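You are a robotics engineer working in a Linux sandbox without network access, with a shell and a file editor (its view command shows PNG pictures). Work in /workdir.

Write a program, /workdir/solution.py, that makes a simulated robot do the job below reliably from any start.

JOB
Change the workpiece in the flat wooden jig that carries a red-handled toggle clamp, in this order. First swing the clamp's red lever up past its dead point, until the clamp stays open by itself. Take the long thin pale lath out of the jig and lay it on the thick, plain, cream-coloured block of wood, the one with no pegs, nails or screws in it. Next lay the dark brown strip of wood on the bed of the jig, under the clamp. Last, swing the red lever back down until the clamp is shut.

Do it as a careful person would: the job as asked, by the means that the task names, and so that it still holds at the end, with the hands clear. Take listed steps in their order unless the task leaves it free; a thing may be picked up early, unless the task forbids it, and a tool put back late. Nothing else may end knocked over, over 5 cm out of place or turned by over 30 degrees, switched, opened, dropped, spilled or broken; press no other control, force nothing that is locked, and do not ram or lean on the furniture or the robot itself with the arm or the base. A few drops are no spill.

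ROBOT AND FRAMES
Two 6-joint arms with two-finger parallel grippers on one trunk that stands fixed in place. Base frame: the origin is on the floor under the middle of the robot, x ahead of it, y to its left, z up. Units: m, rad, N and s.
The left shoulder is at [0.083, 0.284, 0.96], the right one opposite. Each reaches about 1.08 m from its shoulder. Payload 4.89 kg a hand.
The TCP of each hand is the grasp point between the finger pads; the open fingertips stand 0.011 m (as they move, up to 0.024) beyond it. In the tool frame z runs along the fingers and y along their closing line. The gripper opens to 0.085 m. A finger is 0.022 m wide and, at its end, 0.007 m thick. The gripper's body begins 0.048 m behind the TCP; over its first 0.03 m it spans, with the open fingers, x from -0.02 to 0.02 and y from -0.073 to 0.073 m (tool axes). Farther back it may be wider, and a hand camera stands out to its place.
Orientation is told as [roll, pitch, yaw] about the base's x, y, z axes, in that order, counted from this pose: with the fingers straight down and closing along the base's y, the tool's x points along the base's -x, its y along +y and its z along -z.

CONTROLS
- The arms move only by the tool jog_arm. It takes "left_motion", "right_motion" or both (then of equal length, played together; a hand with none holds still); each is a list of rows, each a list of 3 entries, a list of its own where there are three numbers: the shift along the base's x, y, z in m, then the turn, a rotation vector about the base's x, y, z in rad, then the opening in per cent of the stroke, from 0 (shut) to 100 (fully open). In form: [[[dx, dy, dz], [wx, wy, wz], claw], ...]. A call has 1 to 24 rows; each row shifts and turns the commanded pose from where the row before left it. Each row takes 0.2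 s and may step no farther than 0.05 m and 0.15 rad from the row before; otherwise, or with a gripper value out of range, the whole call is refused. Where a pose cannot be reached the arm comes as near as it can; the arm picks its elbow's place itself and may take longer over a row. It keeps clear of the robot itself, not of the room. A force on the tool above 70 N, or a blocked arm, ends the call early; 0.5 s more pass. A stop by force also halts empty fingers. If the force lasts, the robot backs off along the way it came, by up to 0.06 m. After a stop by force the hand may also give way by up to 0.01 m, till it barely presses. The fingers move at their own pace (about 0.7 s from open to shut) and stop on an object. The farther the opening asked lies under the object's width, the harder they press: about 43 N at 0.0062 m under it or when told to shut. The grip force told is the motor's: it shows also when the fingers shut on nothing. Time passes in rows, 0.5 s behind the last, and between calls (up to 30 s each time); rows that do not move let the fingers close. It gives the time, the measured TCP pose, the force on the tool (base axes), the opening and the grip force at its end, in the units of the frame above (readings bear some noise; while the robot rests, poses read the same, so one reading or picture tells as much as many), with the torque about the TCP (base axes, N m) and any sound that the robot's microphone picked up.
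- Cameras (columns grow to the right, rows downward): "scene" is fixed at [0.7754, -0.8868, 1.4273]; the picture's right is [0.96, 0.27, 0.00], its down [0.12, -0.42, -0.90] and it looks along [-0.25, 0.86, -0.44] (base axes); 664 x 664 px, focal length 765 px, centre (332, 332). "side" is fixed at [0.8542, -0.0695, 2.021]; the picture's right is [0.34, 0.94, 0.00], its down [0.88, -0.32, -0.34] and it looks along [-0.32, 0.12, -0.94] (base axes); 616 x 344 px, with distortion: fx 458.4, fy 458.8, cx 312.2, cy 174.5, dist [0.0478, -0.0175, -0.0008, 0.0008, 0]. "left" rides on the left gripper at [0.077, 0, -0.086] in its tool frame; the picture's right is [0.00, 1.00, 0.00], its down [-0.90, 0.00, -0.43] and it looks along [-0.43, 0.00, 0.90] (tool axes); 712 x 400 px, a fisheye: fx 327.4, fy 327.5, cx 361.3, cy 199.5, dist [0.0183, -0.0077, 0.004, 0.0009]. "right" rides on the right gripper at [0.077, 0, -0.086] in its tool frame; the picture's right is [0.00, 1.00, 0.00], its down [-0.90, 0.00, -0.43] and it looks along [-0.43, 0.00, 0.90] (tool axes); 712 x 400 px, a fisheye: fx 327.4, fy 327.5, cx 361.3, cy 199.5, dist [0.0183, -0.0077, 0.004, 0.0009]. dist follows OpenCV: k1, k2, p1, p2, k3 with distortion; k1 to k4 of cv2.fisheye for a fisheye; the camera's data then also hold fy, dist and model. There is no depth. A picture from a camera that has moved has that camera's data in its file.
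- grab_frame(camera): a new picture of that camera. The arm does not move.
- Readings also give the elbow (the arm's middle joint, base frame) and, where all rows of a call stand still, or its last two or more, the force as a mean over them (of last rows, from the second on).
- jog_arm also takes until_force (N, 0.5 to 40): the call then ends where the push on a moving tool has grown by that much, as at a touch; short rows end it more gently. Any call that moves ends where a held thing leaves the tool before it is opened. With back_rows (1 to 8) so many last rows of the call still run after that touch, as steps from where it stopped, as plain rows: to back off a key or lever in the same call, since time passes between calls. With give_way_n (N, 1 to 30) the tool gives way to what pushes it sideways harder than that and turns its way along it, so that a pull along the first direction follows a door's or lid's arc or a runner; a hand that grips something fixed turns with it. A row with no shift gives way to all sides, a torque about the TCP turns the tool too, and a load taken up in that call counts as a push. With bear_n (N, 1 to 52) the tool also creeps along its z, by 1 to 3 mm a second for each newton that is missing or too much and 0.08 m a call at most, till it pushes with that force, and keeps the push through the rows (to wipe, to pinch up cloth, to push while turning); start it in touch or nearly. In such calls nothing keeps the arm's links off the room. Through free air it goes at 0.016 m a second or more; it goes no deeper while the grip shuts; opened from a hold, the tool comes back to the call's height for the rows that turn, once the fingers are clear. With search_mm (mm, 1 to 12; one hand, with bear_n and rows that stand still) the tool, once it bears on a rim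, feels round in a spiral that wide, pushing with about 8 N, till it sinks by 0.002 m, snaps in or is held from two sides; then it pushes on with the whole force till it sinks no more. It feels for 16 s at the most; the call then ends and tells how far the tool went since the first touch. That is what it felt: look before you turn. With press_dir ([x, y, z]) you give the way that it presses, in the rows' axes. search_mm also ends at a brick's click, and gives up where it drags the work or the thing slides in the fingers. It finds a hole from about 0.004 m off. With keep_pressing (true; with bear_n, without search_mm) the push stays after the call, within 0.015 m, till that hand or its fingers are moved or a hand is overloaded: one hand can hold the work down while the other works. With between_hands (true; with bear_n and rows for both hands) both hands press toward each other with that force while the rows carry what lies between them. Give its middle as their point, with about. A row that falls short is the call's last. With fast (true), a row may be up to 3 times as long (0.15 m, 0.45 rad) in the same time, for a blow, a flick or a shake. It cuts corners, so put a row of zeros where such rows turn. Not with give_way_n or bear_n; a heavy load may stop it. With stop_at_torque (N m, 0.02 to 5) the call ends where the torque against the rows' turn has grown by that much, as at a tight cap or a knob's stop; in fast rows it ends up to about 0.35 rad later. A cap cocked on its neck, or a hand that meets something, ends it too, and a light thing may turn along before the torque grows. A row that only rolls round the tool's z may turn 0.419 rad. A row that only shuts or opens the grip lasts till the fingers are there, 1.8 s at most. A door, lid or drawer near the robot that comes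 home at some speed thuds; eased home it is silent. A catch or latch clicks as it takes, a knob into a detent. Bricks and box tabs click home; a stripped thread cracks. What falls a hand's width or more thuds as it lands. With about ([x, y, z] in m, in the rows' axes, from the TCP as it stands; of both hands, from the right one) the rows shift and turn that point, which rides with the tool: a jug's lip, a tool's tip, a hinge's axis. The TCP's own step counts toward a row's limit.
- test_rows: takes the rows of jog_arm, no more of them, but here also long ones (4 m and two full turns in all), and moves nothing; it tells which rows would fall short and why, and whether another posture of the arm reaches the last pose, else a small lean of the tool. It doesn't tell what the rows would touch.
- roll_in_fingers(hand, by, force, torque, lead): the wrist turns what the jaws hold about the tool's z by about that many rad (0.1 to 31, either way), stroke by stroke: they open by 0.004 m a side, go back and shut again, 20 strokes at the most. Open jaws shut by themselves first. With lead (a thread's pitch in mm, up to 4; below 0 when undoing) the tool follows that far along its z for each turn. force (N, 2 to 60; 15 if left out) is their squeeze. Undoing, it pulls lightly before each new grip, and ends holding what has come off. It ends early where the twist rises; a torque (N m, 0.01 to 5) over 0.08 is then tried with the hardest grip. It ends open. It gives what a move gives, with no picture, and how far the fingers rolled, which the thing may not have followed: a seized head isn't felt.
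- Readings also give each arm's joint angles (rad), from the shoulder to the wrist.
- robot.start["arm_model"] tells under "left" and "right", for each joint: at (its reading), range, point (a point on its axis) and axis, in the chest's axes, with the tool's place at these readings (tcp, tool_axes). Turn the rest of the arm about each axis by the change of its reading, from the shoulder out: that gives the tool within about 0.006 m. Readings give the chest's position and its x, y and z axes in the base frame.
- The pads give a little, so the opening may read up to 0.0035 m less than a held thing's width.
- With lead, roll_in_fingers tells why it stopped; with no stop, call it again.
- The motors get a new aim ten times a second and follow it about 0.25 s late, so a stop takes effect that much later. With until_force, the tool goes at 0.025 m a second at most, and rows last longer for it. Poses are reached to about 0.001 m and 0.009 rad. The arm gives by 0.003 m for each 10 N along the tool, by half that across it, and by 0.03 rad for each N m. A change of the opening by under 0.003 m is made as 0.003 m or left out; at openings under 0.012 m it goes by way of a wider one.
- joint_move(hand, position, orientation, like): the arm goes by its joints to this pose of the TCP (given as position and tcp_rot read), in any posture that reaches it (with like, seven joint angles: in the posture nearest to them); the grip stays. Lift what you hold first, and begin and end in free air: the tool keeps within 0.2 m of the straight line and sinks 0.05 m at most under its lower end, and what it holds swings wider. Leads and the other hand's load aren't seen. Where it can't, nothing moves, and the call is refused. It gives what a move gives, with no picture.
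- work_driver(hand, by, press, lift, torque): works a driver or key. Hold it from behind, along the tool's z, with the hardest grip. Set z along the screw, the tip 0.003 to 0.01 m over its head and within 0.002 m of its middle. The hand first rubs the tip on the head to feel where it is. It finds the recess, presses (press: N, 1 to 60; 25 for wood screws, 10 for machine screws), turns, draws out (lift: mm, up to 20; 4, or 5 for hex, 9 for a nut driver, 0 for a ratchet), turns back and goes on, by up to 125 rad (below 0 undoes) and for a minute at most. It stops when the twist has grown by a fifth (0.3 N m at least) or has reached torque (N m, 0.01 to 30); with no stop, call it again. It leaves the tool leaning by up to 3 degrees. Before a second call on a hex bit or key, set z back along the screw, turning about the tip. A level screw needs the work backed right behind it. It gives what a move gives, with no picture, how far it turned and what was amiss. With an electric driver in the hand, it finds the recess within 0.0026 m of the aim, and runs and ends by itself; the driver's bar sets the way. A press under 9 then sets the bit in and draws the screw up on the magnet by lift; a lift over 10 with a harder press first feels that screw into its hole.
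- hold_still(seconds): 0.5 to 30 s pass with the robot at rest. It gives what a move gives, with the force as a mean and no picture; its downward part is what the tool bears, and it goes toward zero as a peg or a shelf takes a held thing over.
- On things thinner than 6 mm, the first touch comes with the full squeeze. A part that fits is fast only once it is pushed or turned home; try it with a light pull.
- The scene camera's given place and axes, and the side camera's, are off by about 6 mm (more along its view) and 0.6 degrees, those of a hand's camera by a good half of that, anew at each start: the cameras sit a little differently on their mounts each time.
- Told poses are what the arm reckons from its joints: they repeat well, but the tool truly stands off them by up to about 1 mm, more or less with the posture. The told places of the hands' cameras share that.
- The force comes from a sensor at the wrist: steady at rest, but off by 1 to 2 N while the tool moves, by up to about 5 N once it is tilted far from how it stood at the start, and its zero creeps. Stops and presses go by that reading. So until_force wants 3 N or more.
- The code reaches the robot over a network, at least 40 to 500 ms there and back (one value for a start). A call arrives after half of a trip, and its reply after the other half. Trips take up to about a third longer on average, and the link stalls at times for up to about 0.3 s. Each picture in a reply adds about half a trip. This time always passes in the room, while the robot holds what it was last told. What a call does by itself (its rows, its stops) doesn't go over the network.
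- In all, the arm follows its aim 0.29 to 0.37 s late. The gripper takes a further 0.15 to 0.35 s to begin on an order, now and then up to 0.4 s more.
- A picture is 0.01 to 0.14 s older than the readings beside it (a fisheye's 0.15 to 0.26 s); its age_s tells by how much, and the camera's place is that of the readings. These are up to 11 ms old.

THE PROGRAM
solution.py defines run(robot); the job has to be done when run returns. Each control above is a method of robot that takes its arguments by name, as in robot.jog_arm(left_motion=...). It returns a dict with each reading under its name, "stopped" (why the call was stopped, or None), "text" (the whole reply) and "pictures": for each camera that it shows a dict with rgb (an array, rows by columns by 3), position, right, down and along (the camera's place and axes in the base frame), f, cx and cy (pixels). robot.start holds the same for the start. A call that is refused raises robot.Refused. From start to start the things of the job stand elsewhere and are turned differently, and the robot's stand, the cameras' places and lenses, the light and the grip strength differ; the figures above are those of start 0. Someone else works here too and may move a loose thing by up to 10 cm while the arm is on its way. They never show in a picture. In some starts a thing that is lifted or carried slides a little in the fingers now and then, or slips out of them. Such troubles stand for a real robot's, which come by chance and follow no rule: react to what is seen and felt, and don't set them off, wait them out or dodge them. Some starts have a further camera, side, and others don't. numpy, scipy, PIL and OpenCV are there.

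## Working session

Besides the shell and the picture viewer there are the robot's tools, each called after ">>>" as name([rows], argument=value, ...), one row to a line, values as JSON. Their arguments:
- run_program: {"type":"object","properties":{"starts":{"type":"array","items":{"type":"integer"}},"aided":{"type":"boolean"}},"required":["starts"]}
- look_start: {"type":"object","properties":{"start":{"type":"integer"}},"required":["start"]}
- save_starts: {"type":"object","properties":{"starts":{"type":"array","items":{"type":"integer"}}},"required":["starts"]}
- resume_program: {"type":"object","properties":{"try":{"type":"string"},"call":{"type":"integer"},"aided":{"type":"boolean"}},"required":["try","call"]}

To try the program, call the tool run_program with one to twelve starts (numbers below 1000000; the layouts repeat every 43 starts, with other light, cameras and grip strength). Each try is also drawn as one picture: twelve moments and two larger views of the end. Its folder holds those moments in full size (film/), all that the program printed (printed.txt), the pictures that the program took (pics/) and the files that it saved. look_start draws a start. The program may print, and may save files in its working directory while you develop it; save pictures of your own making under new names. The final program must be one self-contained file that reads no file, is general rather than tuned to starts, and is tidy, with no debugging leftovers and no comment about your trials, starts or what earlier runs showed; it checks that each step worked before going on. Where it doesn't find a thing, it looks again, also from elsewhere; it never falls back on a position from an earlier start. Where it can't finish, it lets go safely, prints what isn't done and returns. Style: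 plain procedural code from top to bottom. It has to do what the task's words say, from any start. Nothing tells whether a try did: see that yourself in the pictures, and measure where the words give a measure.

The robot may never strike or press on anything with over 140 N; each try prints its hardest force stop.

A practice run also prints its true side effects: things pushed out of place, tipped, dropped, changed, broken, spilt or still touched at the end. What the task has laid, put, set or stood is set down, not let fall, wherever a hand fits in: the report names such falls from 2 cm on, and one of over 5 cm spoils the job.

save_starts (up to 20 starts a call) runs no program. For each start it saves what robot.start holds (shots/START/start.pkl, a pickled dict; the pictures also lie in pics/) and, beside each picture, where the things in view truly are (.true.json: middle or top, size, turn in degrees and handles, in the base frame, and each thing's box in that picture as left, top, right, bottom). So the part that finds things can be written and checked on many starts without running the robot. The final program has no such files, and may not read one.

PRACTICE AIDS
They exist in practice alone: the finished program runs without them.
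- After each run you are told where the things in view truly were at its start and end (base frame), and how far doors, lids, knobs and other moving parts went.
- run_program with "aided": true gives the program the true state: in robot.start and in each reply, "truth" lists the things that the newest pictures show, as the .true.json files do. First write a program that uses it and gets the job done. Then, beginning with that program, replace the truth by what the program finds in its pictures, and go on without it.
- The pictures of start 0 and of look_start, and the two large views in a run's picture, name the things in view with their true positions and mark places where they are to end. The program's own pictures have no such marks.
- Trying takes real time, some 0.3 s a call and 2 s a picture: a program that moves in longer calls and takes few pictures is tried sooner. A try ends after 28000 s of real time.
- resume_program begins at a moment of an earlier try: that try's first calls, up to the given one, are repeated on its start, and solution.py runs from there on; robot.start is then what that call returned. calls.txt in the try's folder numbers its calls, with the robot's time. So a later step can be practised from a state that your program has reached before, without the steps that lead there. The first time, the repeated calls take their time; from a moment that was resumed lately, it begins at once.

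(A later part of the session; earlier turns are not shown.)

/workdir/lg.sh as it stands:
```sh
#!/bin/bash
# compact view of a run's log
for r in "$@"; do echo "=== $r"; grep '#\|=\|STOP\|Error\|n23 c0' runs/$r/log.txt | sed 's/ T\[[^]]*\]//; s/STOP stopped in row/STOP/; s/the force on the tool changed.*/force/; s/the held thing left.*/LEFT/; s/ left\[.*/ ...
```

```bash
cd /workdir && cat runs/024_start63/log.txt runs/025_start60/log.txt | cut -c1-130
```

```text
1 301.9 l n13 c0 {'until_force': 4} p[0.6707, 0.1276, 0.9233] r[0.003, -0.004, 1.573] F[-0.5, -0.2, 1.3] T[0.26, 0.04, 0.07] o0.02
2 303.4 l n1 c35  p[0.6705, 0.1277, 0.9233] r[-0.002, 0.005, 1.572] F[0.1, 0.1, 0.0] T[-0.03, 0.04, 0.01] o0.0305 g0  
3 304.9 l n4 c35  p[0.6698, 0.1273, 0.9415] r[0.002, -0.002, 1.573] F[-0.3, -0.1, -0.7] T[0.01, -0.03, -0.02] o0.0305 g0  
4 306.4 l n1 c0  p[0.6698, 0.1272, 0.9414] r[0.002, -0.002, 1.564] F[0.0, -0.2, 0.4] T[0.05, 0.02, -0.03] o0.0221 g25  
5 311.9 l n24 c0  p[0.6579, 0.127, 0.9327] r[-0.955, 0.002, 1.569] F[0.1, -0.9, 1.2] T[0.05, 0.36, 0.07] o0.0221 g25  
6 315.4 l n14 c35  p[0.6332, 0.1263, 0.9739] r[-0.955, 0.002, 1.578] F[0.3, -0.9, 1.3] T[0.05, 0.24, 0.08] o0.0305 g0  
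7 317.7 l n8 c42  p[0.633, 0.1266, 0.9743] r[0.004, 0.003, 1.578] F[0.8, -0.4, 0.0] T[0.05, 0.12, -0.01] o0.0364 g0  
8 319.0 l n3 c42  p[0.6334, 0.1268, 1.0089] r[0.002, 0.003, 1.578] F[-0.1, -0.2, -0.5] T[0.02, 0.01, -0.01] o0.0364 g0  
9 320.1 l n2 c42  p[0.633, 0.1267, 1.0604] r[0.002, 0.003, 1.578] F[-0.8, -0.3, -0.6] T[0.03, -0.1, -0.02] o0.0364 g0  
10 grab_frame {'camera': 'left'}
  = toggle clamp lever ([0.82, 0.2, 1.071], None, None, 79.2)
  = pine lath ([0.573, -0.221, 0.925], -89.0, 0, None)
  = maple rail ([0.573, -0.22, 0.897], -89.0, 0, None)
  = walnut offcut ([0.668, 0.128, 0.909], 90.0, 180, None)
1 294.1 l n24 c0 {'until_force': 4} p[0.6187, 0.0269, 0.9247] r[-0.005, 0.0, 1.569] F[0.0, -0.2, 1.2] T[0.0, 0.04, 0.01] o0.0200 g
2 295.8 l n1 c33  p[0.6188, 0.0269, 0.9247] r[0.003, 0.002, 1.569] F[0.2, -0.5, 0.6] T[0.06, 0.05, 0.0] o0.0283 g0  
3 297.8 l n6 c33  p[0.6177, 0.0277, 0.9502] r[0.003, 0.002, 1.569] F[0.7, -0.8, 0.1] T[0.1, 0.11, -0.02] o0.0283 g0  
4 299.6 l n1 c0  p[0.6177, 0.0276, 0.9503] r[0.004, 0.002, 1.578] F[0.5, -0.3, 0.6] T[0.06, 0.1, -0.02] o0.0200 g31  
5 305.2 l n24 c0  p[0.6004, 0.0272, 0.9363] r[-0.955, -0.002, 1.576] F[-1.2, -1.8, -0.6] T[0.08, -0.12, 0.19] o0.0200 g31  
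6 308.9 l n14 c33  p[0.5755, 0.028, 0.9781] r[-0.955, -0.002, 1.567] F[-2.3, -0.3, -1.3] T[0.06, -0.34, 0.01] o0.0283 g0  
7 311.3 l n8 c40  p[0.5757, 0.027, 0.9783] r[0.002, -0.005, 1.566] F[-1.1, 0.5, 0.4] T[-0.08, -0.14, -0.01] o0.0345 g0  
8 312.7 l n3 c40  p[0.5756, 0.0273, 1.0135] r[0.002, -0.005, 1.566] F[-0.4, -0.1, -0.3] T[0.02, -0.04, -0.01] o0.0345 g0  
9 314.0 l n2 c40  p[0.5756, 0.0273, 1.0599] r[0.002, -0.005, 1.566] F[0.1, -0.9, -0.2] T[0.13, 0.04, -0.02] o0.0345 g0  
10 grab_frame {'camera': 'left'}
  = toggle clamp lever ([0.772, 0.1, 1.071], None, None, 80.0)
  = pine lath ([0.62, 0.027, 0.908], -90.0, 180, None)
  = maple rail ([0.523, -0.32, 0.897], -89.0, 0, None)
  = walnut offcut ([0.535, 0.147, 0.891], -99.0, 0, None)
```

```bash
cd /workdir && cat part1.py part2.py devtail.py > solution.py && python3 -c "import solution"
```

```text
(no output)
```

>>> run_program(starts=[215,216,217,218,219,221,222,224,225,226,238,241], aided=true)

```text
start 215: the program ran to its end; ended at 262 s after 112 calls; force stops 0; side effects: none; picture: runs/026_start215/film.png
truly, at the start (base frame, m): toggle clamp lever middle [0.764, 0.2, 0.97], turned to -0.0 degrees (shut 0.0, open 80.0); pine lath middle [0.79, 0.14, 0.908], turned -90.0 degrees; maple rail middle [0.622, -0.277, 0.897], turned -94.0 degrees; walnut offcut middle [0.727, 0.399, 0.891], turned 176.0 degrees; dowelling jig bed top [0.793, 0.12, 0.898], turned -90.0 degrees
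truly, at the end (base frame, m): toggle clamp lever middle [0.764, 0.2, 0.97], turned to -0.0 degrees (shut 0.0, open 80.0); pine lath middle [0.623, -0.277, 0.925], turned -93.0 degrees; maple rail middle [0.622, -0.277, 0.897], turned -94.0 degrees; walnut offcut middle [0.795, 0.128, 0.909], turned -90.0 degrees; dowelling jig bed top [0.793, 0.12, 0.898], turned -90.0 degrees
truly, parts that move: toggle clamp lever turns from 0 (shut) to 80 (open) degrees: -0 at the start, -0 to 80 on the way, -0 at the end; toggle clamp pad slides from 0 (shut) to 5 (open) mm: -0 at the start, -0 to -0 on the way, -0 at the end; right joint dowel slides from 0 (shut) to 19 (open) mm: 0 at the start, 0 to 0 on the way, 0 at the end; toggle clamp arm turns from 0 (shut) to 49 (open) degrees: -0 at the start, -0 to 49.5 on the way, -0 at the end; joinery bench middle drawer slides from 0 (shut) to 315 (open) mm: 0 at the start, 0 to 0 on the way, 0 at the end; branding iron switch turns from 0 (shut) to 50 (open) degrees: -0 at the start, -0 to -0 on the way, -0 at the end; left joint dowel slides from 0 (shut) to 19 (open) mm: 0 at the start, 0 to 0 on the way, 0 at the end; sixth orange spring clamp arm turns from 0 (shut) to 30 (open) degrees: -0 at the start, -0 to -0 on the way, -0 at the end
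Done: the lath lies on the block and the strip is clamped.

start 216: the program ran to its end; ended at 240 s after 107 calls; force stops 0; side effects: none; picture: runs/026_start216/film.png
truly, at the start (base frame, m): toggle clamp lever middle [0.764, 0.15, 0.97], turned to -0.0 degrees (shut 0.0, open 80.0); pine lath middle [0.79, 0.09, 0.908], turned -90.0 degrees; maple rail middle [0.622, -0.338, 0.897], turned 81.0 degrees; walnut offcut middle [0.663, 0.321, 0.891], turned -171.0 degrees; dowelling jig bed top [0.793, 0.07, 0.898], turned -90.0 degrees; right joint dowel middle [0.736, 0.47, 0.943], slid to 0.0 (shut 0.0, open 0.019); toggle clamp pad middle [0.798, 0.15, 0.931], slid to -0.0 (shut 0.0, open 0.005); toggle clamp arm middle [0.837, 0.15, 0.956], turned to -0.0 degrees (shut 0.0, open 49.0)
truly, at the end (base frame, m): toggle clamp lever middle [0.764, 0.15, 0.97], turned to -0.0 degrees (shut 0.0, open 80.0); pine lath middle [0.622, -0.337, 0.925], turned -98.0 degrees; maple rail middle [0.622, -0.338, 0.897], turned 81.0 degrees; walnut offcut middle [0.794, 0.081, 0.909], turned -90.0 degrees; dowelling jig bed top [0.793, 0.07, 0.898], turned -90.0 degrees
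truly, parts that move: toggle clamp lever turns from 0 (shut) to 80 (open) degrees: -0 at the start, -0 to 80 on the way, -0 at the end; right joint dowel slides from 0 (shut) to 19 (open) mm: 0 at the start, 0 to 0 on the way, 0 at the end; toggle clamp pad slides from 0 (shut) to 5 (open) mm: -0 at the start, -0 to -0 on the way, -0 at the end; toggle clamp arm turns from 0 (shut) to 49 (open) degrees: -0 at the start, -0 to 49.5 on the way, -0 at the end; left joint dowel slides from 0 (shut) to 19 (open) mm: 0 at the start, 0 to 0 on the way, 0 at the end; joinery bench middle drawer slides from 0 (shut) to 315 (open) mm: 0 at the start, 0 to 0 on the way, 0 at the end; branding iron switch turns from 0 (shut) to 50 (open) degrees: -0 at the start, -0 to -0 on the way, -0 at the end; middle cleat screw slides from 0 (shut) to 20 (open) mm: 20 at the start, 20 to 20 on the way, 20 at the end
Done: the lath lies on the block and the strip is clamped.

start 217: the program ran to its end; ended at 281 s after 122 calls; force stops 0; side effects: none; picture: runs/026_start217/film.png
truly, at the start (base frame, m): toggle clamp lever middle [0.714, 0.1, 0.97], turned to -0.0 degrees (shut 0.0, open 80.0); pine lath middle [0.74, 0.04, 0.908], turned -90.0 degrees; maple rail middle [0.571, -0.242, 0.897], turned 91.0 degrees; walnut offcut middle [0.666, 0.262, 0.891], turned 5.0 degrees; dowelling jig bed top [0.743, 0.02, 0.898], turned -90.0 degrees
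truly, at the end (base frame, m): toggle clamp lever middle [0.714, 0.1, 0.97], turned to -0.0 degrees (shut 0.0, open 80.0); pine lath middle [0.569, -0.241, 0.925], turned -88.0 degrees; maple rail middle [0.571, -0.242, 0.897], turned 91.0 degrees; walnut offcut middle [0.743, 0.032, 0.909], turned 90.0 degrees; dowelling jig bed top [0.743, 0.02, 0.898], turned -90.0 degrees; right joint dowel middle [0.685, 0.42, 0.943], slid to 0.0 (shut 0.0, open 0.019); left joint dowel middle [0.691, 0.52, 0.943], slid to 0.0 (shut 0.0, open 0.019); pegged oak joint middle [0.688, 0.47, 0.907], turned -93.0 degrees
truly, parts that move: toggle clamp lever turns from 0 (shut) to 80 (open) degrees: -0 at the start, -0 to 80 on the way, -0 at the end; right joint dowel slides from 0 (shut) to 19 (open) mm: 0 at the start, 0 to 0 on the way, 0 at the end; left joint dowel slides from 0 (shut) to 19 (open) mm: 0 at the start, 0 to 0 on the way, 0 at the end; toggle clamp pad slides from 0 (shut) to 5 (open) mm: -0 at the start, -0 to -0 on the way, -0 at the end; toggle clamp arm turns from 0 (shut) to 49 (open) degrees: -0 at the start, -0 to 49.5 on the way, -0 at the end; joinery bench middle drawer slides from 0 (shut) to 315 (open) mm: 0 at the start, 0 to 0 on the way, 0 at the end; right cleat screw slides from 0 (shut) to 20 (open) mm: -0 at the start, -0 to -0 on the way, -0 at the end; branding iron switch turns from 0 (shut) to 50 (open) degrees: -0 at the start, -0 to -0 on the way, -0 at the end
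Done: the lath lies on the block and the strip is clamped.

start 218: the program ran to its end; ended at 272 s after 125 calls; force stops 0; side effects: none; picture: runs/026_start218/film.png
truly, at the start (base frame, m): toggle clamp lever middle [0.664, 0.2, 0.97], turned to -0.0 degrees (shut 0.0, open 80.0); pine lath middle [0.69, 0.14, 0.908], turned -90.0 degrees; maple rail middle [0.523, -0.22, 0.897], turned -89.0 degrees; walnut offcut middle [0.523, 0.492, 0.891], turned 87.0 degrees; dowelling jig bed top [0.693, 0.12, 0.898], turned -90.0 degrees; right joint dowel middle [0.636, 0.52, 0.943], slid to 0.0 (shut 0.0, open 0.019)
truly, at the end (base frame, m): toggle clamp lever middle [0.664, 0.2, 0.97], turned to -0.0 degrees (shut 0.0, open 80.0); pine lath middle [0.522, -0.22, 0.925], turned -89.0 degrees; maple rail middle [0.523, -0.22, 0.897], turned -89.0 degrees; walnut offcut middle [0.694, 0.128, 0.909], turned 89.0 degrees; dowelling jig bed top [0.693, 0.12, 0.898], turned -90.0 degrees; right joint dowel middle [0.636, 0.52, 0.943], slid to 0.0 (shut 0.0, open 0.019); left joint dowel middle [0.641, 0.62, 0.943], slid to 0.0 (shut 0.0, open 0.019); pegged oak joint middle [0.638, 0.57, 0.907], turned -93.0 degrees; branding iron middle [0.726, -0.525, 0.925], turned 0.0 degrees
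truly, parts that move: toggle clamp lever turns from 0 (shut) to 80 (open) degrees: -0 at the start, -0 to 80 on the way, -0 at the end; right joint dowel slides from 0 (shut) to 19 (open) mm: 0 at the start, 0 to 0 on the way, 0 at the end; toggle clamp pad slides from 0 (shut) to 5 (open) mm: -0 at the start, -0 to -0 on the way, -0 at the end; toggle clamp arm turns from 0 (shut) to 49 (open) degrees: -0 at the start, -0 to 49.5 on the way, -0 at the end; left joint dowel slides from 0 (shut) to 19 (open) mm: 0 at the start, 0 to 0 on the way, 0 at the end; joinery bench middle drawer slides from 0 (shut) to 315 (open) mm: 0 at the start, 0 to 0 on the way, 0 at the end; branding iron switch turns from 0 (shut) to 50 (open) degrees: -0 at the start, -0 to -0 on the way, -0 at the end; middle cleat screw slides from 0 (shut) to 20 (open) mm: 20 at the start, 20 to 20 on the way, 20 at the end
Done: the lath lies on the block and the strip is clamped.

start 219: the program ran to its end; ended at 264 s after 107 calls; force stops 0; side effects: none; picture: runs/026_start219/film.png
truly, at the start (base frame, m): toggle clamp lever middle [0.714, 0.2, 0.97], turned to -0.0 degrees (shut 0.0, open 80.0); pine lath middle [0.74, 0.14, 0.908], turned -90.0 degrees; maple rail middle [0.57, -0.245, 0.897], turned -97.0 degrees; walnut offcut middle [0.782, 0.358, 0.891], turned 179.0 degrees; dowelling jig bed top [0.743, 0.12, 0.898], turned -90.0 degrees; toggle clamp pad middle [0.748, 0.2, 0.931], slid to -0.0 (shut 0.0, open 0.005); toggle clamp arm middle [0.787, 0.2, 0.956], turned to -0.0 degrees (shut 0.0, open 49.0); right joint dowel middle [0.686, 0.52, 0.943], slid to 0.0 (shut 0.0, open 0.019)
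truly, at the end (base frame, m): toggle clamp lever middle [0.714, 0.2, 0.97], turned to -0.0 degrees (shut 0.0, open 80.0); pine lath middle [0.569, -0.245, 0.925], turned -96.0 degrees; maple rail middle [0.57, -0.245, 0.897], turned -97.0 degrees; walnut offcut middle [0.744, 0.131, 0.909], turned -90.0 degrees; dowelling jig bed top [0.743, 0.12, 0.898], turned -90.0 degrees; right joint dowel middle [0.686, 0.52, 0.943], slid to 0.0 (shut 0.0, open 0.019); left joint dowel middle [0.691, 0.62, 0.943], slid to 0.0 (shut 0.0, open 0.019)
truly, parts that move: toggle clamp lever turns from 0 (shut) to 80 (open) degrees: -0 at the start, -0 to 80 on the way, -0 at the end; toggle clamp pad slides from 0 (shut) to 5 (open) mm: -0 at the start, -0 to -0 on the way, -0 at the end; toggle clamp arm turns from 0 (shut) to 49 (open) degrees: -0 at the start, -0 to 49.5 on the way, -0 at the end; right joint dowel slides from 0 (shut) to 19 (open) mm: 0 at the start, 0 to 0 on the way, 0 at the end; left joint dowel slides from 0 (shut) to 19 (open) mm: 0 at the start, 0 to 0 on the way, 0 at the end; joinery bench middle drawer slides from 0 (shut) to 315 (open) mm: 0 at the start, 0 to 0 on the way, 0 at the end; branding iron switch turns from 0 (shut) to 50 (open) degrees: -0 at the start, -0 to -0 on the way, -0 at the end; middle cleat screw slides from 0 (shut) to 20 (open) mm: 20 at the start, 20 to 20 on the way, 20 at the end
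Done: the lath lies on the block and the strip is clamped.

start 221: the program ran to its end; ended at 268 s after 105 calls; force stops 0; side effects: none; picture: runs/026_start221/film.png
truly, at the start (base frame, m): toggle clamp lever middle [0.714, 0.15, 0.97], turned to -0.0 degrees (shut 0.0, open 80.0); pine lath middle [0.74, 0.09, 0.908], turned -90.0 degrees; maple rail middle [0.598, -0.196, 0.897], turned 93.0 degrees; walnut offcut middle [0.6, 0.3, 0.891], turned -90.0 degrees; dowelling jig bed top [0.743, 0.07, 0.898], turned -90.0 degrees; right joint dowel middle [0.686, 0.47, 0.943], slid to 0.0 (shut 0.0, open 0.019); toggle clamp pad middle [0.748, 0.15, 0.931], slid to -0.0 (shut 0.0, open 0.005); pegged oak joint middle [0.688, 0.52, 0.907], turned -93.0 degrees; left joint dowel middle [0.691, 0.57, 0.943], slid to 0.0 (shut 0.0, open 0.019); toggle clamp arm middle [0.787, 0.15, 0.956], turned to -0.0 degrees (shut 0.0, open 49.0)
truly, at the end (base frame, m): toggle clamp lever middle [0.714, 0.15, 0.97], turned to -0.0 degrees (shut 0.0, open 80.0); pine lath middle [0.597, -0.195, 0.925], turned -87.0 degrees; maple rail middle [0.598, -0.196, 0.897], turned 93.0 degrees; walnut offcut middle [0.743, 0.079, 0.909], turned -90.0 degrees; dowelling jig bed top [0.743, 0.07, 0.898], turned -90.0 degrees; right joint dowel middle [0.686, 0.47, 0.943], slid to 0.0 (shut 0.0, open 0.019); left joint dowel middle [0.691, 0.57, 0.943], slid to 0.0 (shut 0.0, open 0.019); pegged oak joint middle [0.688, 0.52, 0.907], turned -93.0 degrees
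truly, parts that move: toggle clamp lever turns from 0 (shut) to 80 (open) degrees: -0 at the start, -0 to 80 on the way, -0 at the end; right joint dowel slides from 0 (shut) to 19 (open) mm: 0 at the start, 0 to 0 on the way, 0 at the end; toggle clamp pad slides from 0 (shut) to 5 (open) mm: -0 at the start, -0 to -0 on the way, -0 at the end; left joint dowel slides from 0 (shut) to 19 (open) mm: 0 at the start, 0 to 0 on the way, 0 at the end; toggle clamp arm turns from 0 (shut) to 49 (open) degrees: -0 at the start, -0 to 49.5 on the way, -0 at the end; joinery bench middle drawer slides from 0 (shut) to 315 (open) mm: 0 at the start, 0 to 0 on the way, 0 at the end; right cleat screw slides from 0 (shut) to 20 (open) mm: -0 at the start, -0 to -0 on the way, -0 at the end; branding iron switch turns from 0 (shut) to 50 (open) degrees: -0 at the start, -0 to -0 on the way, -0 at the end
Done: the lath lies on the block and the strip is clamped.

start 222: the program ran to its end; ended at 231 s after 105 calls; force stops 0; side effects: none; picture: runs/026_start222/film.png
truly, at the start (base frame, m): toggle clamp lever middle [0.664, 0.2, 0.97], turned to -0.0 degrees (shut 0.0, open 80.0); pine lath middle [0.69, 0.14, 0.908], turned -90.0 degrees; maple rail middle [0.523, -0.22, 0.897], turned -89.0 degrees; walnut offcut middle [0.504, 0.234, 0.891], turned -87.0 degrees; dowelling jig bed top [0.693, 0.12, 0.898], turned -90.0 degrees
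truly, at the end (base frame, m): toggle clamp lever middle [0.664, 0.2, 0.97], turned to 0.0 degrees (shut 0.0, open 80.0); pine lath middle [0.523, -0.221, 0.925], turned -88.0 degrees; maple rail middle [0.523, -0.22, 0.897], turned -89.0 degrees; walnut offcut middle [0.695, 0.128, 0.909], turned -90.0 degrees; dowelling jig bed top [0.693, 0.12, 0.898], turned -90.0 degrees; right joint dowel middle [0.636, 0.52, 0.943], slid to 0.0 (shut 0.0, open 0.019); left joint dowel middle [0.641, 0.62, 0.943], slid to 0.0 (shut 0.0, open 0.019); pegged oak joint middle [0.638, 0.57, 0.907], turned -93.0 degrees; branding iron middle [0.726, -0.525, 0.925], turned 0.0 degrees
truly, parts that move: toggle clamp lever turns from 0 (shut) to 80 (open) degrees: -0 at the start, -0 to 80 on the way, 0 at the end; toggle clamp pad slides from 0 (shut) to 5 (open) mm: -0 at the start, -0 to -0 on the way, -0 at the end; toggle clamp arm turns from 0 (shut) to 49 (open) degrees: -0 at the start, -0 to 49.5 on the way, -0 at the end; right joint dowel slides from 0 (shut) to 19 (open) mm: 0 at the start, 0 to 0 on the way, 0 at the end; left joint dowel slides from 0 (shut) to 19 (open) mm: 0 at the start, 0 to 0 on the way, 0 at the end; joinery bench middle drawer slides from 0 (shut) to 315 (open) mm: 0 at the start, 0 to 0 on the way, 0 at the end; branding iron switch turns from 0 (shut) to 50 (open) degrees: -0 at the start, -0 to -0 on the way, -0 at the end; joinery bench right drawer slides from 0 (shut) to 315 (open) mm: 0 at the start, 0 to 0 on the way, 0 at the end
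Done: the lath lies on the block and the strip is clamped.

start 224: the program ran to its end; ended at 266 s after 105 calls; force stops 0; side effects: none; picture: runs/026_start224/film.png
truly, at the start (base frame, m): toggle clamp lever middle [0.764, 0.1, 0.97], turned to -0.0 degrees (shut 0.0, open 80.0); pine lath middle [0.79, 0.04, 0.908], turned -90.0 degrees; maple rail middle [0.623, -0.32, 0.897], turned -89.0 degrees; walnut offcut middle [0.64, 0.024, 0.891], turned 67.0 degrees; dowelling jig bed top [0.793, 0.02, 0.898], turned -90.0 degrees
truly, at the end (base frame, m): toggle clamp lever middle [0.764, 0.1, 0.97], turned to -0.0 degrees (shut 0.0, open 80.0); pine lath middle [0.623, -0.319, 0.925], turned -88.0 degrees; maple rail middle [0.623, -0.32, 0.897], turned -89.0 degrees; walnut offcut middle [0.793, 0.029, 0.909], turned 90.0 degrees; dowelling jig bed top [0.793, 0.02, 0.898], turned -90.0 degrees
truly, parts that move: toggle clamp lever turns from 0 (shut) to 80 (open) degrees: -0 at the start, -0 to 80 on the way, -0 at the end; right joint dowel slides from 0 (shut) to 19 (open) mm: 0 at the start, 0 to 0 on the way, 0 at the end; left joint dowel slides from 0 (shut) to 19 (open) mm: 0 at the start, 0 to 0 on the way, 0 at the end; toggle clamp pad slides from 0 (shut) to 5 (open) mm: -0 at the start, -0 to -0 on the way, -0 at the end; toggle clamp arm turns from 0 (shut) to 49 (open) degrees: -0 at the start, -0 to 49.5 on the way, -0 at the end; joinery bench middle drawer slides from 0 (shut) to 315 (open) mm: 0 at the start, 0 to 0 on the way, 0 at the end; right cleat screw slides from 0 (shut) to 20 (open) mm: -0 at the start, -0 to -0 on the way, -0 at the end; branding iron switch turns from 0 (shut) to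 50 (open) degrees: -0 at the start, -0 to -0 on the way, -0 at the end
Done: the lath lies on the block and the strip is clamped.

start 225: the program ran to its end; ended at 262 s after 120 calls; force stops 0; side effects: none; picture: runs/026_start225/film.png
truly, at the start (base frame, m): toggle clamp lever middle [0.714, 0.1, 0.97], turned to -0.0 degrees (shut 0.0, open 80.0); pine lath middle [0.74, 0.04, 0.908], turned -90.0 degrees; maple rail middle [0.573, -0.32, 0.897], turned -89.0 degrees; walnut offcut middle [0.542, 0.275, 0.891], turned 92.0 degrees; dowelling jig bed top [0.743, 0.02, 0.898], turned -90.0 degrees
truly, at the end (base frame, m): toggle clamp lever middle [0.714, 0.1, 0.97], turned to -0.0 degrees (shut 0.0, open 80.0); pine lath middle [0.571, -0.321, 0.925], turned -88.0 degrees; maple rail middle [0.573, -0.32, 0.897], turned -89.0 degrees; walnut offcut middle [0.743, 0.029, 0.909], turned 91.0 degrees; dowelling jig bed top [0.743, 0.02, 0.898], turned -90.0 degrees; right joint dowel middle [0.686, 0.42, 0.943], slid to 0.0 (shut 0.0, open 0.019); left joint dowel middle [0.691, 0.52, 0.943], slid to 0.0 (shut 0.0, open 0.019); pegged oak joint middle [0.688, 0.47, 0.907], turned -93.0 degrees
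truly, parts that move: toggle clamp lever turns from 0 (shut) to 80 (open) degrees: -0 at the start, -0 to 80 on the way, -0 at the end; right joint dowel slides from 0 (shut) to 19 (open) mm: 0 at the start, 0 to 0 on the way, 0 at the end; left joint dowel slides from 0 (shut) to 19 (open) mm: 0 at the start, 0 to 0 on the way, 0 at the end; toggle clamp pad slides from 0 (shut) to 5 (open) mm: -0 at the start, -0 to -0 on the way, -0 at the end; toggle clamp arm turns from 0 (shut) to 49 (open) degrees: -0 at the start, -0 to 49.5 on the way, -0 at the end; joinery bench middle drawer slides from 0 (shut) to 315 (open) mm: 0 at the start, 0 to 0 on the way, 0 at the end; right cleat screw slides from 0 (shut) to 20 (open) mm: -0 at the start, -0 to -0 on the way, -0 at the end; branding iron switch turns from 0 (shut) to 50 (open) degrees: -0 at the start, -0 to -0 on the way, -0 at the end
Done: the lath lies on the block and the strip is clamped.

start 226: the program ran to its end; ended at 226 s after 105 calls; force stops 0; side effects: none; picture: runs/026_start226/film.png
truly, at the start (base frame, m): toggle clamp lever middle [0.664, 0.1, 0.97], turned to -0.0 degrees (shut 0.0, open 80.0); pine lath middle [0.69, 0.04, 0.908], turned -90.0 degrees; maple rail middle [0.523, -0.32, 0.897], turned -89.0 degrees; walnut offcut middle [0.503, 0.074, 0.891], turned 84.0 degrees; dowelling jig bed top [0.693, 0.02, 0.898], turned -90.0 degrees; toggle clamp pad middle [0.698, 0.1, 0.931], slid to -0.0 (shut 0.0, open 0.005); toggle clamp arm middle [0.737, 0.1, 0.956], turned to -0.0 degrees (shut 0.0, open 49.0)
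truly, at the end (base frame, m): toggle clamp lever middle [0.664, 0.1, 0.97], turned to -0.0 degrees (shut 0.0, open 80.0); pine lath middle [0.522, -0.321, 0.925], turned -89.0 degrees; maple rail middle [0.523, -0.32, 0.897], turned -89.0 degrees; walnut offcut middle [0.693, 0.028, 0.909], turned 90.0 degrees; dowelling jig bed top [0.693, 0.02, 0.898], turned -90.0 degrees; right joint dowel middle [0.636, 0.42, 0.943], slid to 0.0 (shut 0.0, open 0.019); left joint dowel middle [0.641, 0.52, 0.943], slid to 0.0 (shut 0.0, open 0.019); pegged oak joint middle [0.638, 0.47, 0.907], turned -93.0 degrees
truly, parts that move: toggle clamp lever turns from 0 (shut) to 80 (open) degrees: -0 at the start, -0 to 80 on the way, -0 at the end; toggle clamp pad slides from 0 (shut) to 5 (open) mm: -0 at the start, -0 to -0 on the way, -0 at the end; toggle clamp arm turns from 0 (shut) to 49 (open) degrees: -0 at the start, -0 to 49.5 on the way, -0 at the end; right joint dowel slides from 0 (shut) to 19 (open) mm: 0 at the start, 0 to 0 on the way, 0 at the end; left joint dowel slides from 0 (shut) to 19 (open) mm: 0 at the start, 0 to 0 on the way, 0 at the end; joinery bench middle drawer slides from 0 (shut) to 315 (open) mm: 0 at the start, 0 to 0 on the way, 0 at the end; middle cleat screw slides from 0 (shut) to 20 (open) mm: 20 at the start, 20 to 20 on the way, 20 at the end; right cleat screw slides from 0 (shut) to 20 (open) mm: -0 at the start, -0 to -0 on the way, -0 at the end
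Done: the lath lies on the block and the strip is clamped.

start 238: the program ran to its end; ended at 273 s after 121 calls; force stops 0; side effects: none; picture: runs/026_start238/film.png
truly, at the start (base frame, m): toggle clamp lever middle [0.664, 0.25, 0.97], turned to -0.0 degrees (shut 0.0, open 80.0); pine lath middle [0.69, 0.19, 0.908], turned -90.0 degrees; maple rail middle [0.534, -0.131, 0.897], turned 95.0 degrees; walnut offcut middle [0.584, 0.249, 0.891], turned 85.0 degrees; dowelling jig bed top [0.693, 0.17, 0.898], turned -90.0 degrees; right joint dowel middle [0.636, 0.57, 0.943], slid to 0.0 (shut 0.0, open 0.019); toggle clamp pad middle [0.698, 0.25, 0.931], slid to -0.0 (shut 0.0, open 0.005)
truly, at the end (base frame, m): toggle clamp lever middle [0.664, 0.25, 0.97], turned to -0.0 degrees (shut 0.0, open 80.0); pine lath middle [0.533, -0.132, 0.925], turned -85.0 degrees; maple rail middle [0.534, -0.131, 0.897], turned 95.0 degrees; walnut offcut middle [0.692, 0.178, 0.909], turned 90.0 degrees; dowelling jig bed top [0.693, 0.17, 0.898], turned -90.0 degrees; right joint dowel middle [0.636, 0.57, 0.943], slid to 0.0 (shut 0.0, open 0.019); branding iron middle [0.726, -0.475, 0.925], turned 0.0 degrees; left joint dowel middle [0.641, 0.67, 0.943], slid to 0.0 (shut 0.0, open 0.019); pegged oak joint middle [0.638, 0.62, 0.907], turned -93.0 degrees
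truly, parts that move: toggle clamp lever turns from 0 (shut) to 80 (open) degrees: -0 at the start, -0 to 80 on the way, -0 at the end; right joint dowel slides from 0 (shut) to 19 (open) mm: 0 at the start, 0 to 0 on the way, 0 at the end; toggle clamp pad slides from 0 (shut) to 5 (open) mm: -0 at the start, -0 to -0 on the way, -0 at the end; toggle clamp arm turns from 0 (shut) to 49 (open) degrees: -0 at the start, -0 to 49.5 on the way, -0 at the end; joinery bench middle drawer slides from 0 (shut) to 315 (open) mm: 0 at the start, 0 to 0 on the way, 0 at the end; left joint dowel slides from 0 (shut) to 19 (open) mm: 0 at the start, 0 to 0 on the way, 0 at the end; branding iron switch turns from 0 (shut) to 50 (open) degrees: -0 at the start, -0 to -0 on the way, -0 at the end; middle cleat screw slides from 0 (shut) to 20 (open) mm: 20 at the start, 20 to 20 on the way, 20 at the end
Done: the lath lies on the block and the strip is clamped.

start 241: the program ran to its end; ended at 255 s after 105 calls; force stops 0; side effects: none; picture: runs/026_start241/film.png
truly, at the start (base frame, m): toggle clamp lever middle [0.664, 0.05, 0.97], turned to -0.0 degrees (shut 0.0, open 80.0); pine lath middle [0.69, -0.01, 0.908], turned -90.0 degrees; maple rail middle [0.523, -0.37, 0.897], turned -89.0 degrees; walnut offcut middle [0.513, 0.162, 0.891], turned 78.0 degrees; dowelling jig bed top [0.693, -0.03, 0.898], turned -90.0 degrees
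truly, at the end (base frame, m): toggle clamp lever middle [0.664, 0.05, 0.97], turned to -0.0 degrees (shut 0.0, open 80.0); pine lath middle [0.522, -0.37, 0.925], turned -89.0 degrees; maple rail middle [0.523, -0.37, 0.897], turned -89.0 degrees; walnut offcut middle [0.692, -0.02, 0.909], turned 89.0 degrees; dowelling jig bed top [0.693, -0.03, 0.898], turned -90.0 degrees; left joint dowel middle [0.641, 0.47, 0.943], slid to 0.0 (shut 0.0, open 0.019); right joint dowel middle [0.635, 0.37, 0.943], slid to 0.0 (shut 0.0, open 0.019); pegged oak joint middle [0.638, 0.42, 0.907], turned -93.0 degrees
truly, parts that move: toggle clamp lever turns from 0 (shut) to 80 (open) degrees: -0 at the start, -0 to 80 on the way, -0 at the end; right joint dowel slides from 0 (shut) to 19 (open) mm: 0 at the start, 0 to 0 on the way, 0 at the end; left joint dowel slides from 0 (shut) to 19 (open) mm: 0 at the start, 0 to 0 on the way, 0 at the end; toggle clamp pad slides from 0 (shut) to 5 (open) mm: -0 at the start, -0 to -0 on the way, -0 at the end; toggle clamp arm turns from 0 (shut) to 49 (open) degrees: -0 at the start, -0 to 49.5 on the way, -0 at the end; middle cleat screw slides from 0 (shut) to 20 (open) mm: 20 at the start, 20 to 20 on the way, 20 at the end; joinery bench middle drawer slides from 0 (shut) to 315 (open) mm: 0 at the start, 0 to 0 on the way, 0 at the end; right cleat screw slides from 0 (shut) to 20 (open) mm: -0 at the start, -0 to -0 on the way, -0 at the end
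Done: the lath lies on the block and the strip is clamped.
```

```bash
cd /workdir && ./lg.sh 026_start217 026_start218 026_start225 026_start238 | grep -v 'rough\|# jig\|maple\|= lever' | cut -c1-110; grep -h 'n23 c0' runs/026_*/log.txt | sed 's/.*F\(\[[^]]*\]\).*/\1/' | tr '\n' ' '; grep -h '# lever' runs/026_*/log.txt | awk '{printf "%s ", $3}'
```

```text
=== 026_start217
  = pine lath ([0.74, 0.04, 0.908], -90.0, 0)
  = walnut offcut ([0.666, 0.262, 0.891], 5.0, 0)
  # found [0.5700 -0.2400 0.9150 1.5940] 0.543 [0.6651 0.2626 0.9020 0.0879] 0.679
32 79.8 l n23 c0  p[0.7931, 0.1002, 1.1019] F[-19.6, -1.4, -14.0] o0.0221 g27  
  # lever 79.000
  # locate lath [0.7389 0.0411 0.9180 1.5650] 0.463
  # locate block [0.5691 -0.2400 0.9150 1.6044] 0.481
  # grip right 0 -0.008
  # moved? lath 0.602
  = pine lath ([0.67, -0.1, 0.94], -90.0, 1)
  # moved? block 0.810
56 135.2 r n24 c0 u4 p[0.5684, -0.2478, 0.9406] F[0.8, 0.3, 0.2] o0.0401 g26 STOP 11 : force
  = pine lath ([0.569, -0.241, 0.925], -88.0, 0)
  # locate lath [0.5672 -0.2390 0.9350 1.6116] 0.376
  # locate strip [0.6669 0.2623 0.8966 0.1154 -0.0200] 0.590
  # grip left 0 0
  = walnut offcut ([0.758, 0.254, 0.891], 5.0, 0)
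  # moved? strip 0.266
  # on edge? strip [0.7594 0.2554 0.9000 0.0979 0.0025] 0.505 0.674
  # locate strip [0.7555 0.2532 0.9020 0.0879] 0.681
  # grip left 0 0
  # moved? strip 0.610
94 215.2 l n20 c0 u4 p[0.6847, 0.0283, 0.9244] F[-0.2, 1.0, 0.8] o0.0317 g27 STOP 9 : force
  # short 0.001
96 220.7 l n16 c0 u4 p[0.743, 0.0297, 0.9244] F[-0.8, -0.7, 1.6] o0.0317 g27 STOP 6 : force
  = walnut offcut ([0.743, 0.032, 0.909], 90.0, 0)
  # locate strip [0.7422 0.0322 0.9200 1.5715] 0.413
108 247.8 l n23 c0  p[0.6797, 0.1003, 0.9909] F[13.5, -7.0, 5.4] o0.0221 g26  
  # lever 0.000
  # locate strip [0.7426 0.0327 0.9200 1.5890] 0.348
  # locate lath [0.5672 -0.2387 0.9350 1.6216] 0.374
=== 026_start218
  = pine lath ([0.69, 0.14, 0.908], -90.0, 0)
  = walnut offcut ([0.523, 0.492, 0.891], 87.0, 0)
  # found [0.5219 -0.2207 0.9144 1.5899] 0.578 [0.5226 0.4892 0.9014 1.5288] 0.597
32 74.8 l n23 c0  p[0.7427, 0.1996, 1.1022] F[-20.1, 6.4, -24.4] o0.0221 g28  
  # lever 78.500
  # locate lath [0.6899 0.1391 0.9174 1.5668] 0.371
  # locate block [0.5213 -0.2213 0.9144 1.5961] 0.483
  # grip right 0 -0.008
  # moved? lath 0.683
  = pine lath ([0.619, -0.081, 0.94], -90.0, 0)
  # moved? block 0.848
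56 127.5 r n24 c0 u4 p[0.5217, -0.2283, 0.9399] F[0.2, -0.1, 0.1] o0.0400 g29 STOP 11 : force
  = pine lath ([0.522, -0.22, 0.925], -89.0, 0)
  # locate lath [0.5199 -0.2205 0.9344 1.5983] 0.428
  # locate strip [0.5230 0.4911 0.9014 1.5313] 0.665
  # grip left 0 0
  # moved? strip 0.760
77 170.4 l n12 c0  p[0.578, 0.1274, 0.9344] F[-0.5, 0.2, 0.1] o0.0000 g16 STOP 5 : LEFT
  = walnut offcut ([0.567, 0.142, 0.891], 90.0, 0)
  # on edge? strip [0.5625 0.1423 0.9012 1.6016 0.0251] 0.419 0.655
  # locate strip [0.5673 0.1407 0.9014 1.5765] 0.658
  # grip left 0 0
  # moved? strip 0.689
97 211.1 l n20 c0 u4 p[0.6351, 0.1268, 0.9238] F[-0.1, -0.1, 0.5] o0.0316 g29 STOP 9 : force
  # short 0.001
99 216.0 l n16 c0 u4 p[0.6948, 0.1263, 0.9238] F[-0.2, -0.1, 0.6] o0.0316 g28 STOP 5 : force
  = walnut offcut ([0.694, 0.128, 0.909], 89.0, 0)
  # locate strip [0.6943 0.1266 0.9194 1.5665] 0.367
111 241.7 l n23 c0  p[0.6293, 0.1998, 0.9897] F[5.3, 5.8, 4.3] o0.0221 g28  
  # lever -0.500
  # locate strip [0.6937 0.1266 0.9194 1.5790] 0.337
  # locate lath [0.5195 -0.2203 0.9344 1.5950] 0.429
=== 026_start225
  = pine lath ([0.74, 0.04, 0.908], -90.0, 0)
  = walnut offcut ([0.542, 0.275, 0.891], 92.0, 0)
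  # found [0.5733 -0.3200 0.9148 1.5836] 0.478 [0.5417 0.2747 0.9018 1.6042] 0.641
32 75.8 l n23 c0  p[0.7923, 0.0998, 1.1026] F[-15.6, 2.6, -20.9] o0.0219 g37  
  # lever 79.500
  # locate lath [0.7391 0.0399 0.9178 1.5667] 0.380
  # locate block [0.5718 -0.3209 0.9148 1.5982] 0.474
  # grip right 0 -0.007
  # moved? lath 0.611
  = pine lath ([0.67, -0.181, 0.941], -89.0, 0)
  # moved? block 0.770
56 128.4 r n24 c0 u4 p[0.5718, -0.328, 0.9402] F[0.3, 0.4, 0.2] o0.0399 g37 STOP 11 : force
  = pine lath ([0.571, -0.321, 0.925], -88.0, 0)
  # locate lath [0.5691 -0.3220 0.9348 1.5950] 0.369
  # locate strip [0.5411 0.2747 0.9018 1.6117] 0.622
  # grip left 0 0
  = walnut offcut ([0.62, 0.212, 0.891], 93.0, 0)
  # moved? strip 0.287
  # on edge? strip [0.6176 0.2134 0.9013 1.6394 0.0100] 0.444 0.662
  # locate strip [0.6196 0.2125 0.9018 1.6317] 0.660
  # grip left 0 0
  # moved? strip 0.632
92 199.4 l n20 c0 u4 p[0.6833, 0.029, 0.9225] F[0.4, 0.5, -0.2] o0.0315 g36 STOP 11 : force
  # short -0.001
94 204.6 l n15 c0 u4 p[0.7431, 0.0289, 0.9223] F[0.4, 0.5, 1.1] o0.0315 g36 STOP 6 : force
  = walnut offcut ([0.743, 0.029, 0.909], 91.0, 0)
  # locate strip [0.7416 0.0287 0.9198 1.5740] 0.390
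106 231.1 l n23 c0  p[0.6798, 0.1001, 0.9913] F[14.0, -6.9, 3.6] o0.0219 g37  
  # lever 0.000
  # locate strip [0.7422 0.0287 0.9198 1.6040] 0.337
  # locate lath [0.5696 -0.3218 0.9348 1.5950] 0.376
=== 026_start238
  = pine lath ([0.69, 0.19, 0.908], -90.0, 0)
  = walnut offcut ([0.584, 0.249, 0.891], 85.0, 0)
  # found [0.5316 -0.1306 0.9150 1.6569] 0.525 [0.5815 0.2484 0.9020 1.4863] 0.631
32 78.4 l n23 c0  p[0.7422, 0.2496, 1.1032] F[-14.7, 1.6, -27.4] o0.0220 g37  
  # lever 79.500
  # locate lath [0.6878 0.1898 0.9180 1.5717] 0.358
  # locate block [0.5323 -0.1307 0.9150 1.6507] 0.512
  # grip right 0 -0.008
  # moved? lath 0.616
  = pine lath ([0.618, 0.01, 0.94], -90.0, 0)
  # moved? block 0.849
56 132.7 r n24 c0 u4 p[0.5335, -0.1391, 0.9403] F[0.8, -0.5, 0.3] o0.0400 g37 STOP 11 : force
  = pine lath ([0.533, -0.132, 0.925], -85.0, 0)
  # locate lath [0.5310 -0.1317 0.9350 1.6550] 0.411
  # locate strip [0.5820 0.2489 0.9020 1.4863] 0.695
  # grip left 0 0
  # moved? strip 0.784
73 168.3 l n14 c54 u5 p[0.5824, 0.2486, 0.9195] F[0.2, 0.1, 1.0] o0.0464 g0 STOP 12 : force
  # short 0.015
77 175.9 l n14 c0 u4 p[0.5651, 0.1836, 0.9209] F[-0.1, 0.2, 0.5] o0.0316 g36 STOP 6 : force
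  = walnut offcut ([0.565, 0.184, 0.891], 90.0, 0)
  # locate strip [0.5628 0.1839 0.9020 1.5765] 0.665
  # grip left 0 0
  # moved? strip 0.731
93 208.5 l n20 c0 u4 p[0.6325, 0.177, 0.9287] F[0.4, 0.6, -0.1] o0.0316 g36 STOP 7 : force
  # short 0.005
95 213.3 l n18 c0 u4 p[0.6919, 0.1776, 0.932] F[-0.2, 0.1, 0.2] o0.0316 g37 STOP 3 : force
  = walnut offcut ([0.692, 0.178, 0.909], 90.0, 0)
  # locate strip [0.6900 0.1774 0.9200 1.5790] 0.399
107 240.7 l n23 c0  p[0.6283, 0.2495, 0.9905] F[13.3, -0.1, 4.7] o0.0220 g37  
  # lever -1.500
  # locate strip [0.6899 0.1773 0.9200 1.5890] 0.340
  # locate lath [0.5310 -0.1317 0.9350 1.6534] 0.423
[-25.5, -4.5, -17.2] [16.4, -6.9, 8.5] [-16.4, -7.3, -16.8] [15.0, -7.3, 4.7] [-19.6, -1.4, -14.0] [13.5, -7.0, 5.4] [-20.1, 6.4, -24.4] [5.3, 5.8, 4.3] [-20.4, -3.2, -15.7] [14.9, -8.3, 9.5] [-14.3, -1.8, -18.8] [10.7, -6.7, 2.9] [-14.1, 4.4, -22.0] [18.3, -0.4, 5.3] [-15.7, -1.5, -12.8] [11.3, -6.3, 7.7] [-15.6, 2.6, -20.9] [14.0, -6.9, 3.6] [-17.9, 6.3, -23.1] [14.3, 2.1, 8.8] [-14.7, 1.6, -27.4] [13.3, -0.1, 4.7] [-10.2, -0.7, -20.2] [10.5, -5.4, 4.4] 80.000 -1.000 80.000 -0.500 79.000 0.000 78.500 -0.500 80.000 -1.500 79.500 -0.500 80.000 -1.000 80.000 1.000 79.500 0.000 79.500 -0.500 79.500 -1.500 79.000 0.000 
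```

View /workdir/runs/026_start238/film.png

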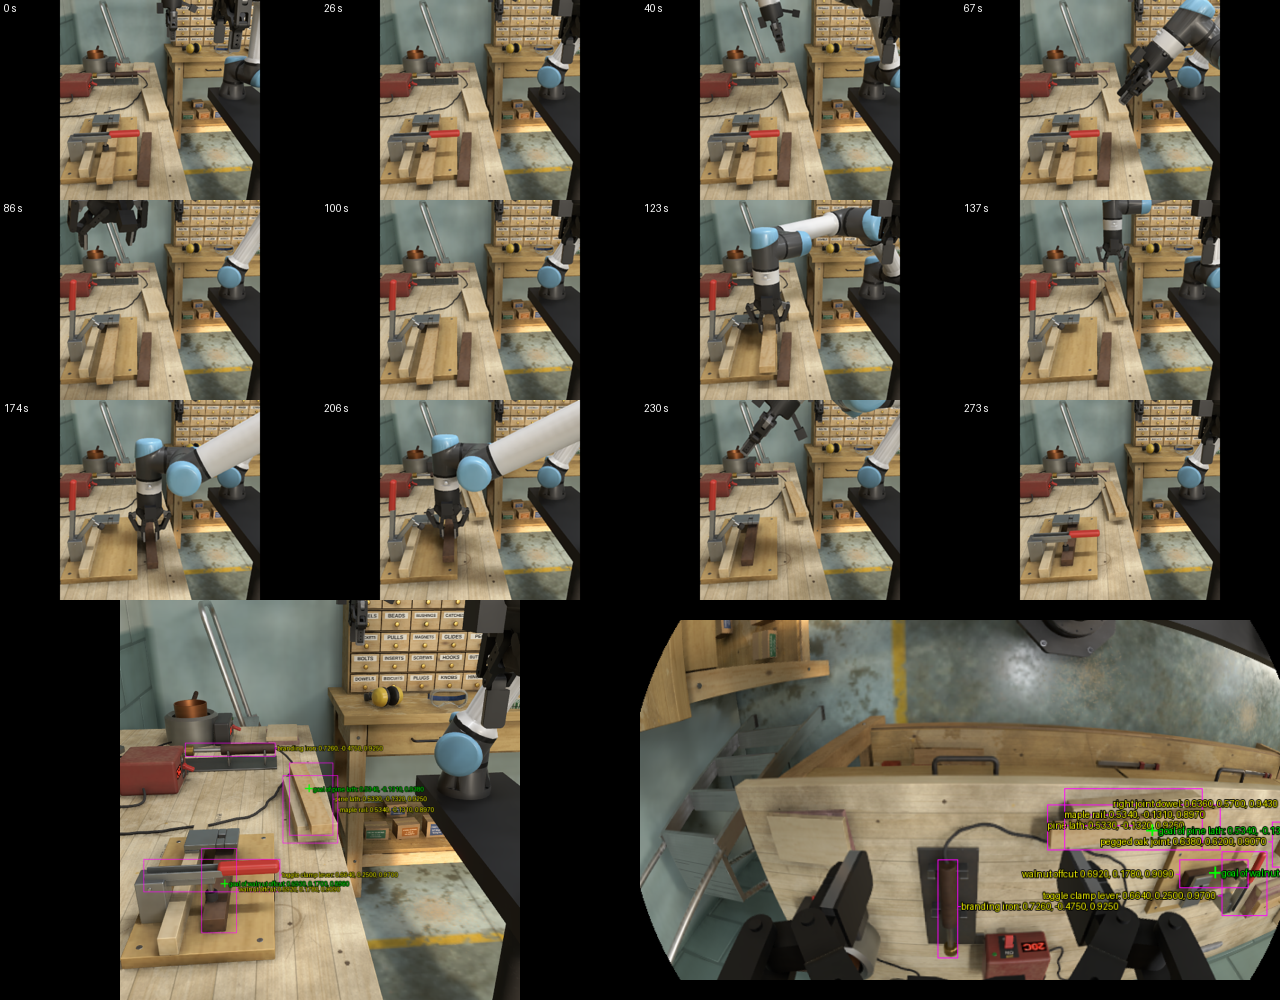

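```bash
cd /workdir && cat part1.py part2.py | grep -v '^ *note(' > solution.py && python3 - <<'E'
import ast, collections, re
src = open('solution.py').read()
t = ast.parse(src)
loads = collections.Counter(n.id for n in ast.walk(t) if isinstance(n, ast.Name) and isinstance(n.ctx, ast.Load))
top = [n.name for n in t.body if isinstance(n, (ast.FunctionDef, ast.ClassDef))] + [x.id for n in t.body if isinstance(n, ast.Assign) for x in n.targets if isinstance(x, ast.Name)]
print('unused top', [n for n in top if not loads[n]])
for f in t.body:
    if isinstance(f, ast.FunctionDef):
        l = {n.id for n in ast.walk(f) if isinstance(n, ast.Name) and isinstance(n.ctx, ast.Load)}
        s = {n.id for n in ast.walk(f) if isinstance(n, ast.Name) and isinstance(n.ctx, ast.Store)} | {a.arg for a in f.args.args}
        if s - l - {'_'}: print(f.name, s - l - {'_'})
print('lines', src.count('\n'), 'long', [(i + 1, len(l)) for i, l in enumerate(src.split('\n')) if len(l) > 108])
print(re.findall(r'open\(|truth|note\(|start \d|trial', src))
E
python3 -c "import solution"; sed -n '/^def tip_over/,/^def end_grip/p' solution.py
```

```text
unused top ['run']
lines 956 long [(664, 109), (807, 109)]
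[]
def tip_over(rig, grip, stand):
    """Stands the held thing down, takes it by its top, leans it past its balance and lets it go."""
    hand, (_, width, height) = grip.hand, grip.thing.size
    lower_to_touch(rig, hand)
    set_fingers(rig, hand, width + 0.008)
    grip.along, grip.lean, grip.short = 0.0, 0.0, height - 0.014
    move(rig, hand, hand_on(grip, stand), pace=0.005)
    set_fingers(rig, hand, 0)
    foot = np.array([0, width / 2, -height])
    arm = into_frame(stand, hand_on(grip, stand)[:3]) - foot
    way = [np.r_[from_frame(stand, foot + (0, -0.028, 0.001) + turn(x=roll) @ arm), stand[3:], roll]
           for roll in (0, -0.3, -0.6, -0.95)]
    move(rig, hand, *way, pace=0.015)
    rig.opening[hand] = width + 0.008
    drawn = shifted(way[-1], -0.025 * heading(rig.jig[3]))
    move(rig, hand, *way[-1:] * 4, drawn, shifted(drawn, 0.04 * UP), pace=0.008)


def lay_flat(rig, thing, last):
    """Looks whether the thing has rolled onto its narrow side; if so, takes it to the jig's base
    and tips it over there. Returns about where it now lies."""
    length, width, height = thing.size
    upright = SimpleNamespace(**dict(vars(thing), size=(length, height, width)))
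    views = [without_jig(rig, view) for view in look_at(rig, nearer_hand(last), last[:3])]
    _, flat_score = best_around(rig, views, thing, last, 0.08)
    pose, score = best_around(rig, views, upright, last, 0.08)
    if score < max(flat_score, CLEAR) + 0.04:
        return last
    pose = facing(rig, pose, np.pi / 2)
    stand = in_jig(rig, CORRIDOR, BED[1], BASE[4] + width)
    way = way_out(rig, upright, pose, OVER_BLOCK)
    way += [in_jig(rig, CORRIDOR, y, OVER_BLOCK + width) for y in (into_frame(rig.jig, pose[:3])[1], BED[1])]
    grip = choose_grip(rig, upright, pose, stand, HANDS)
    if take(rig, grip, pose) and carry(rig, grip, way):
        tip_over(rig, grip, stand)
    return release(rig, grip)


def end_grip(rig, grip):
```

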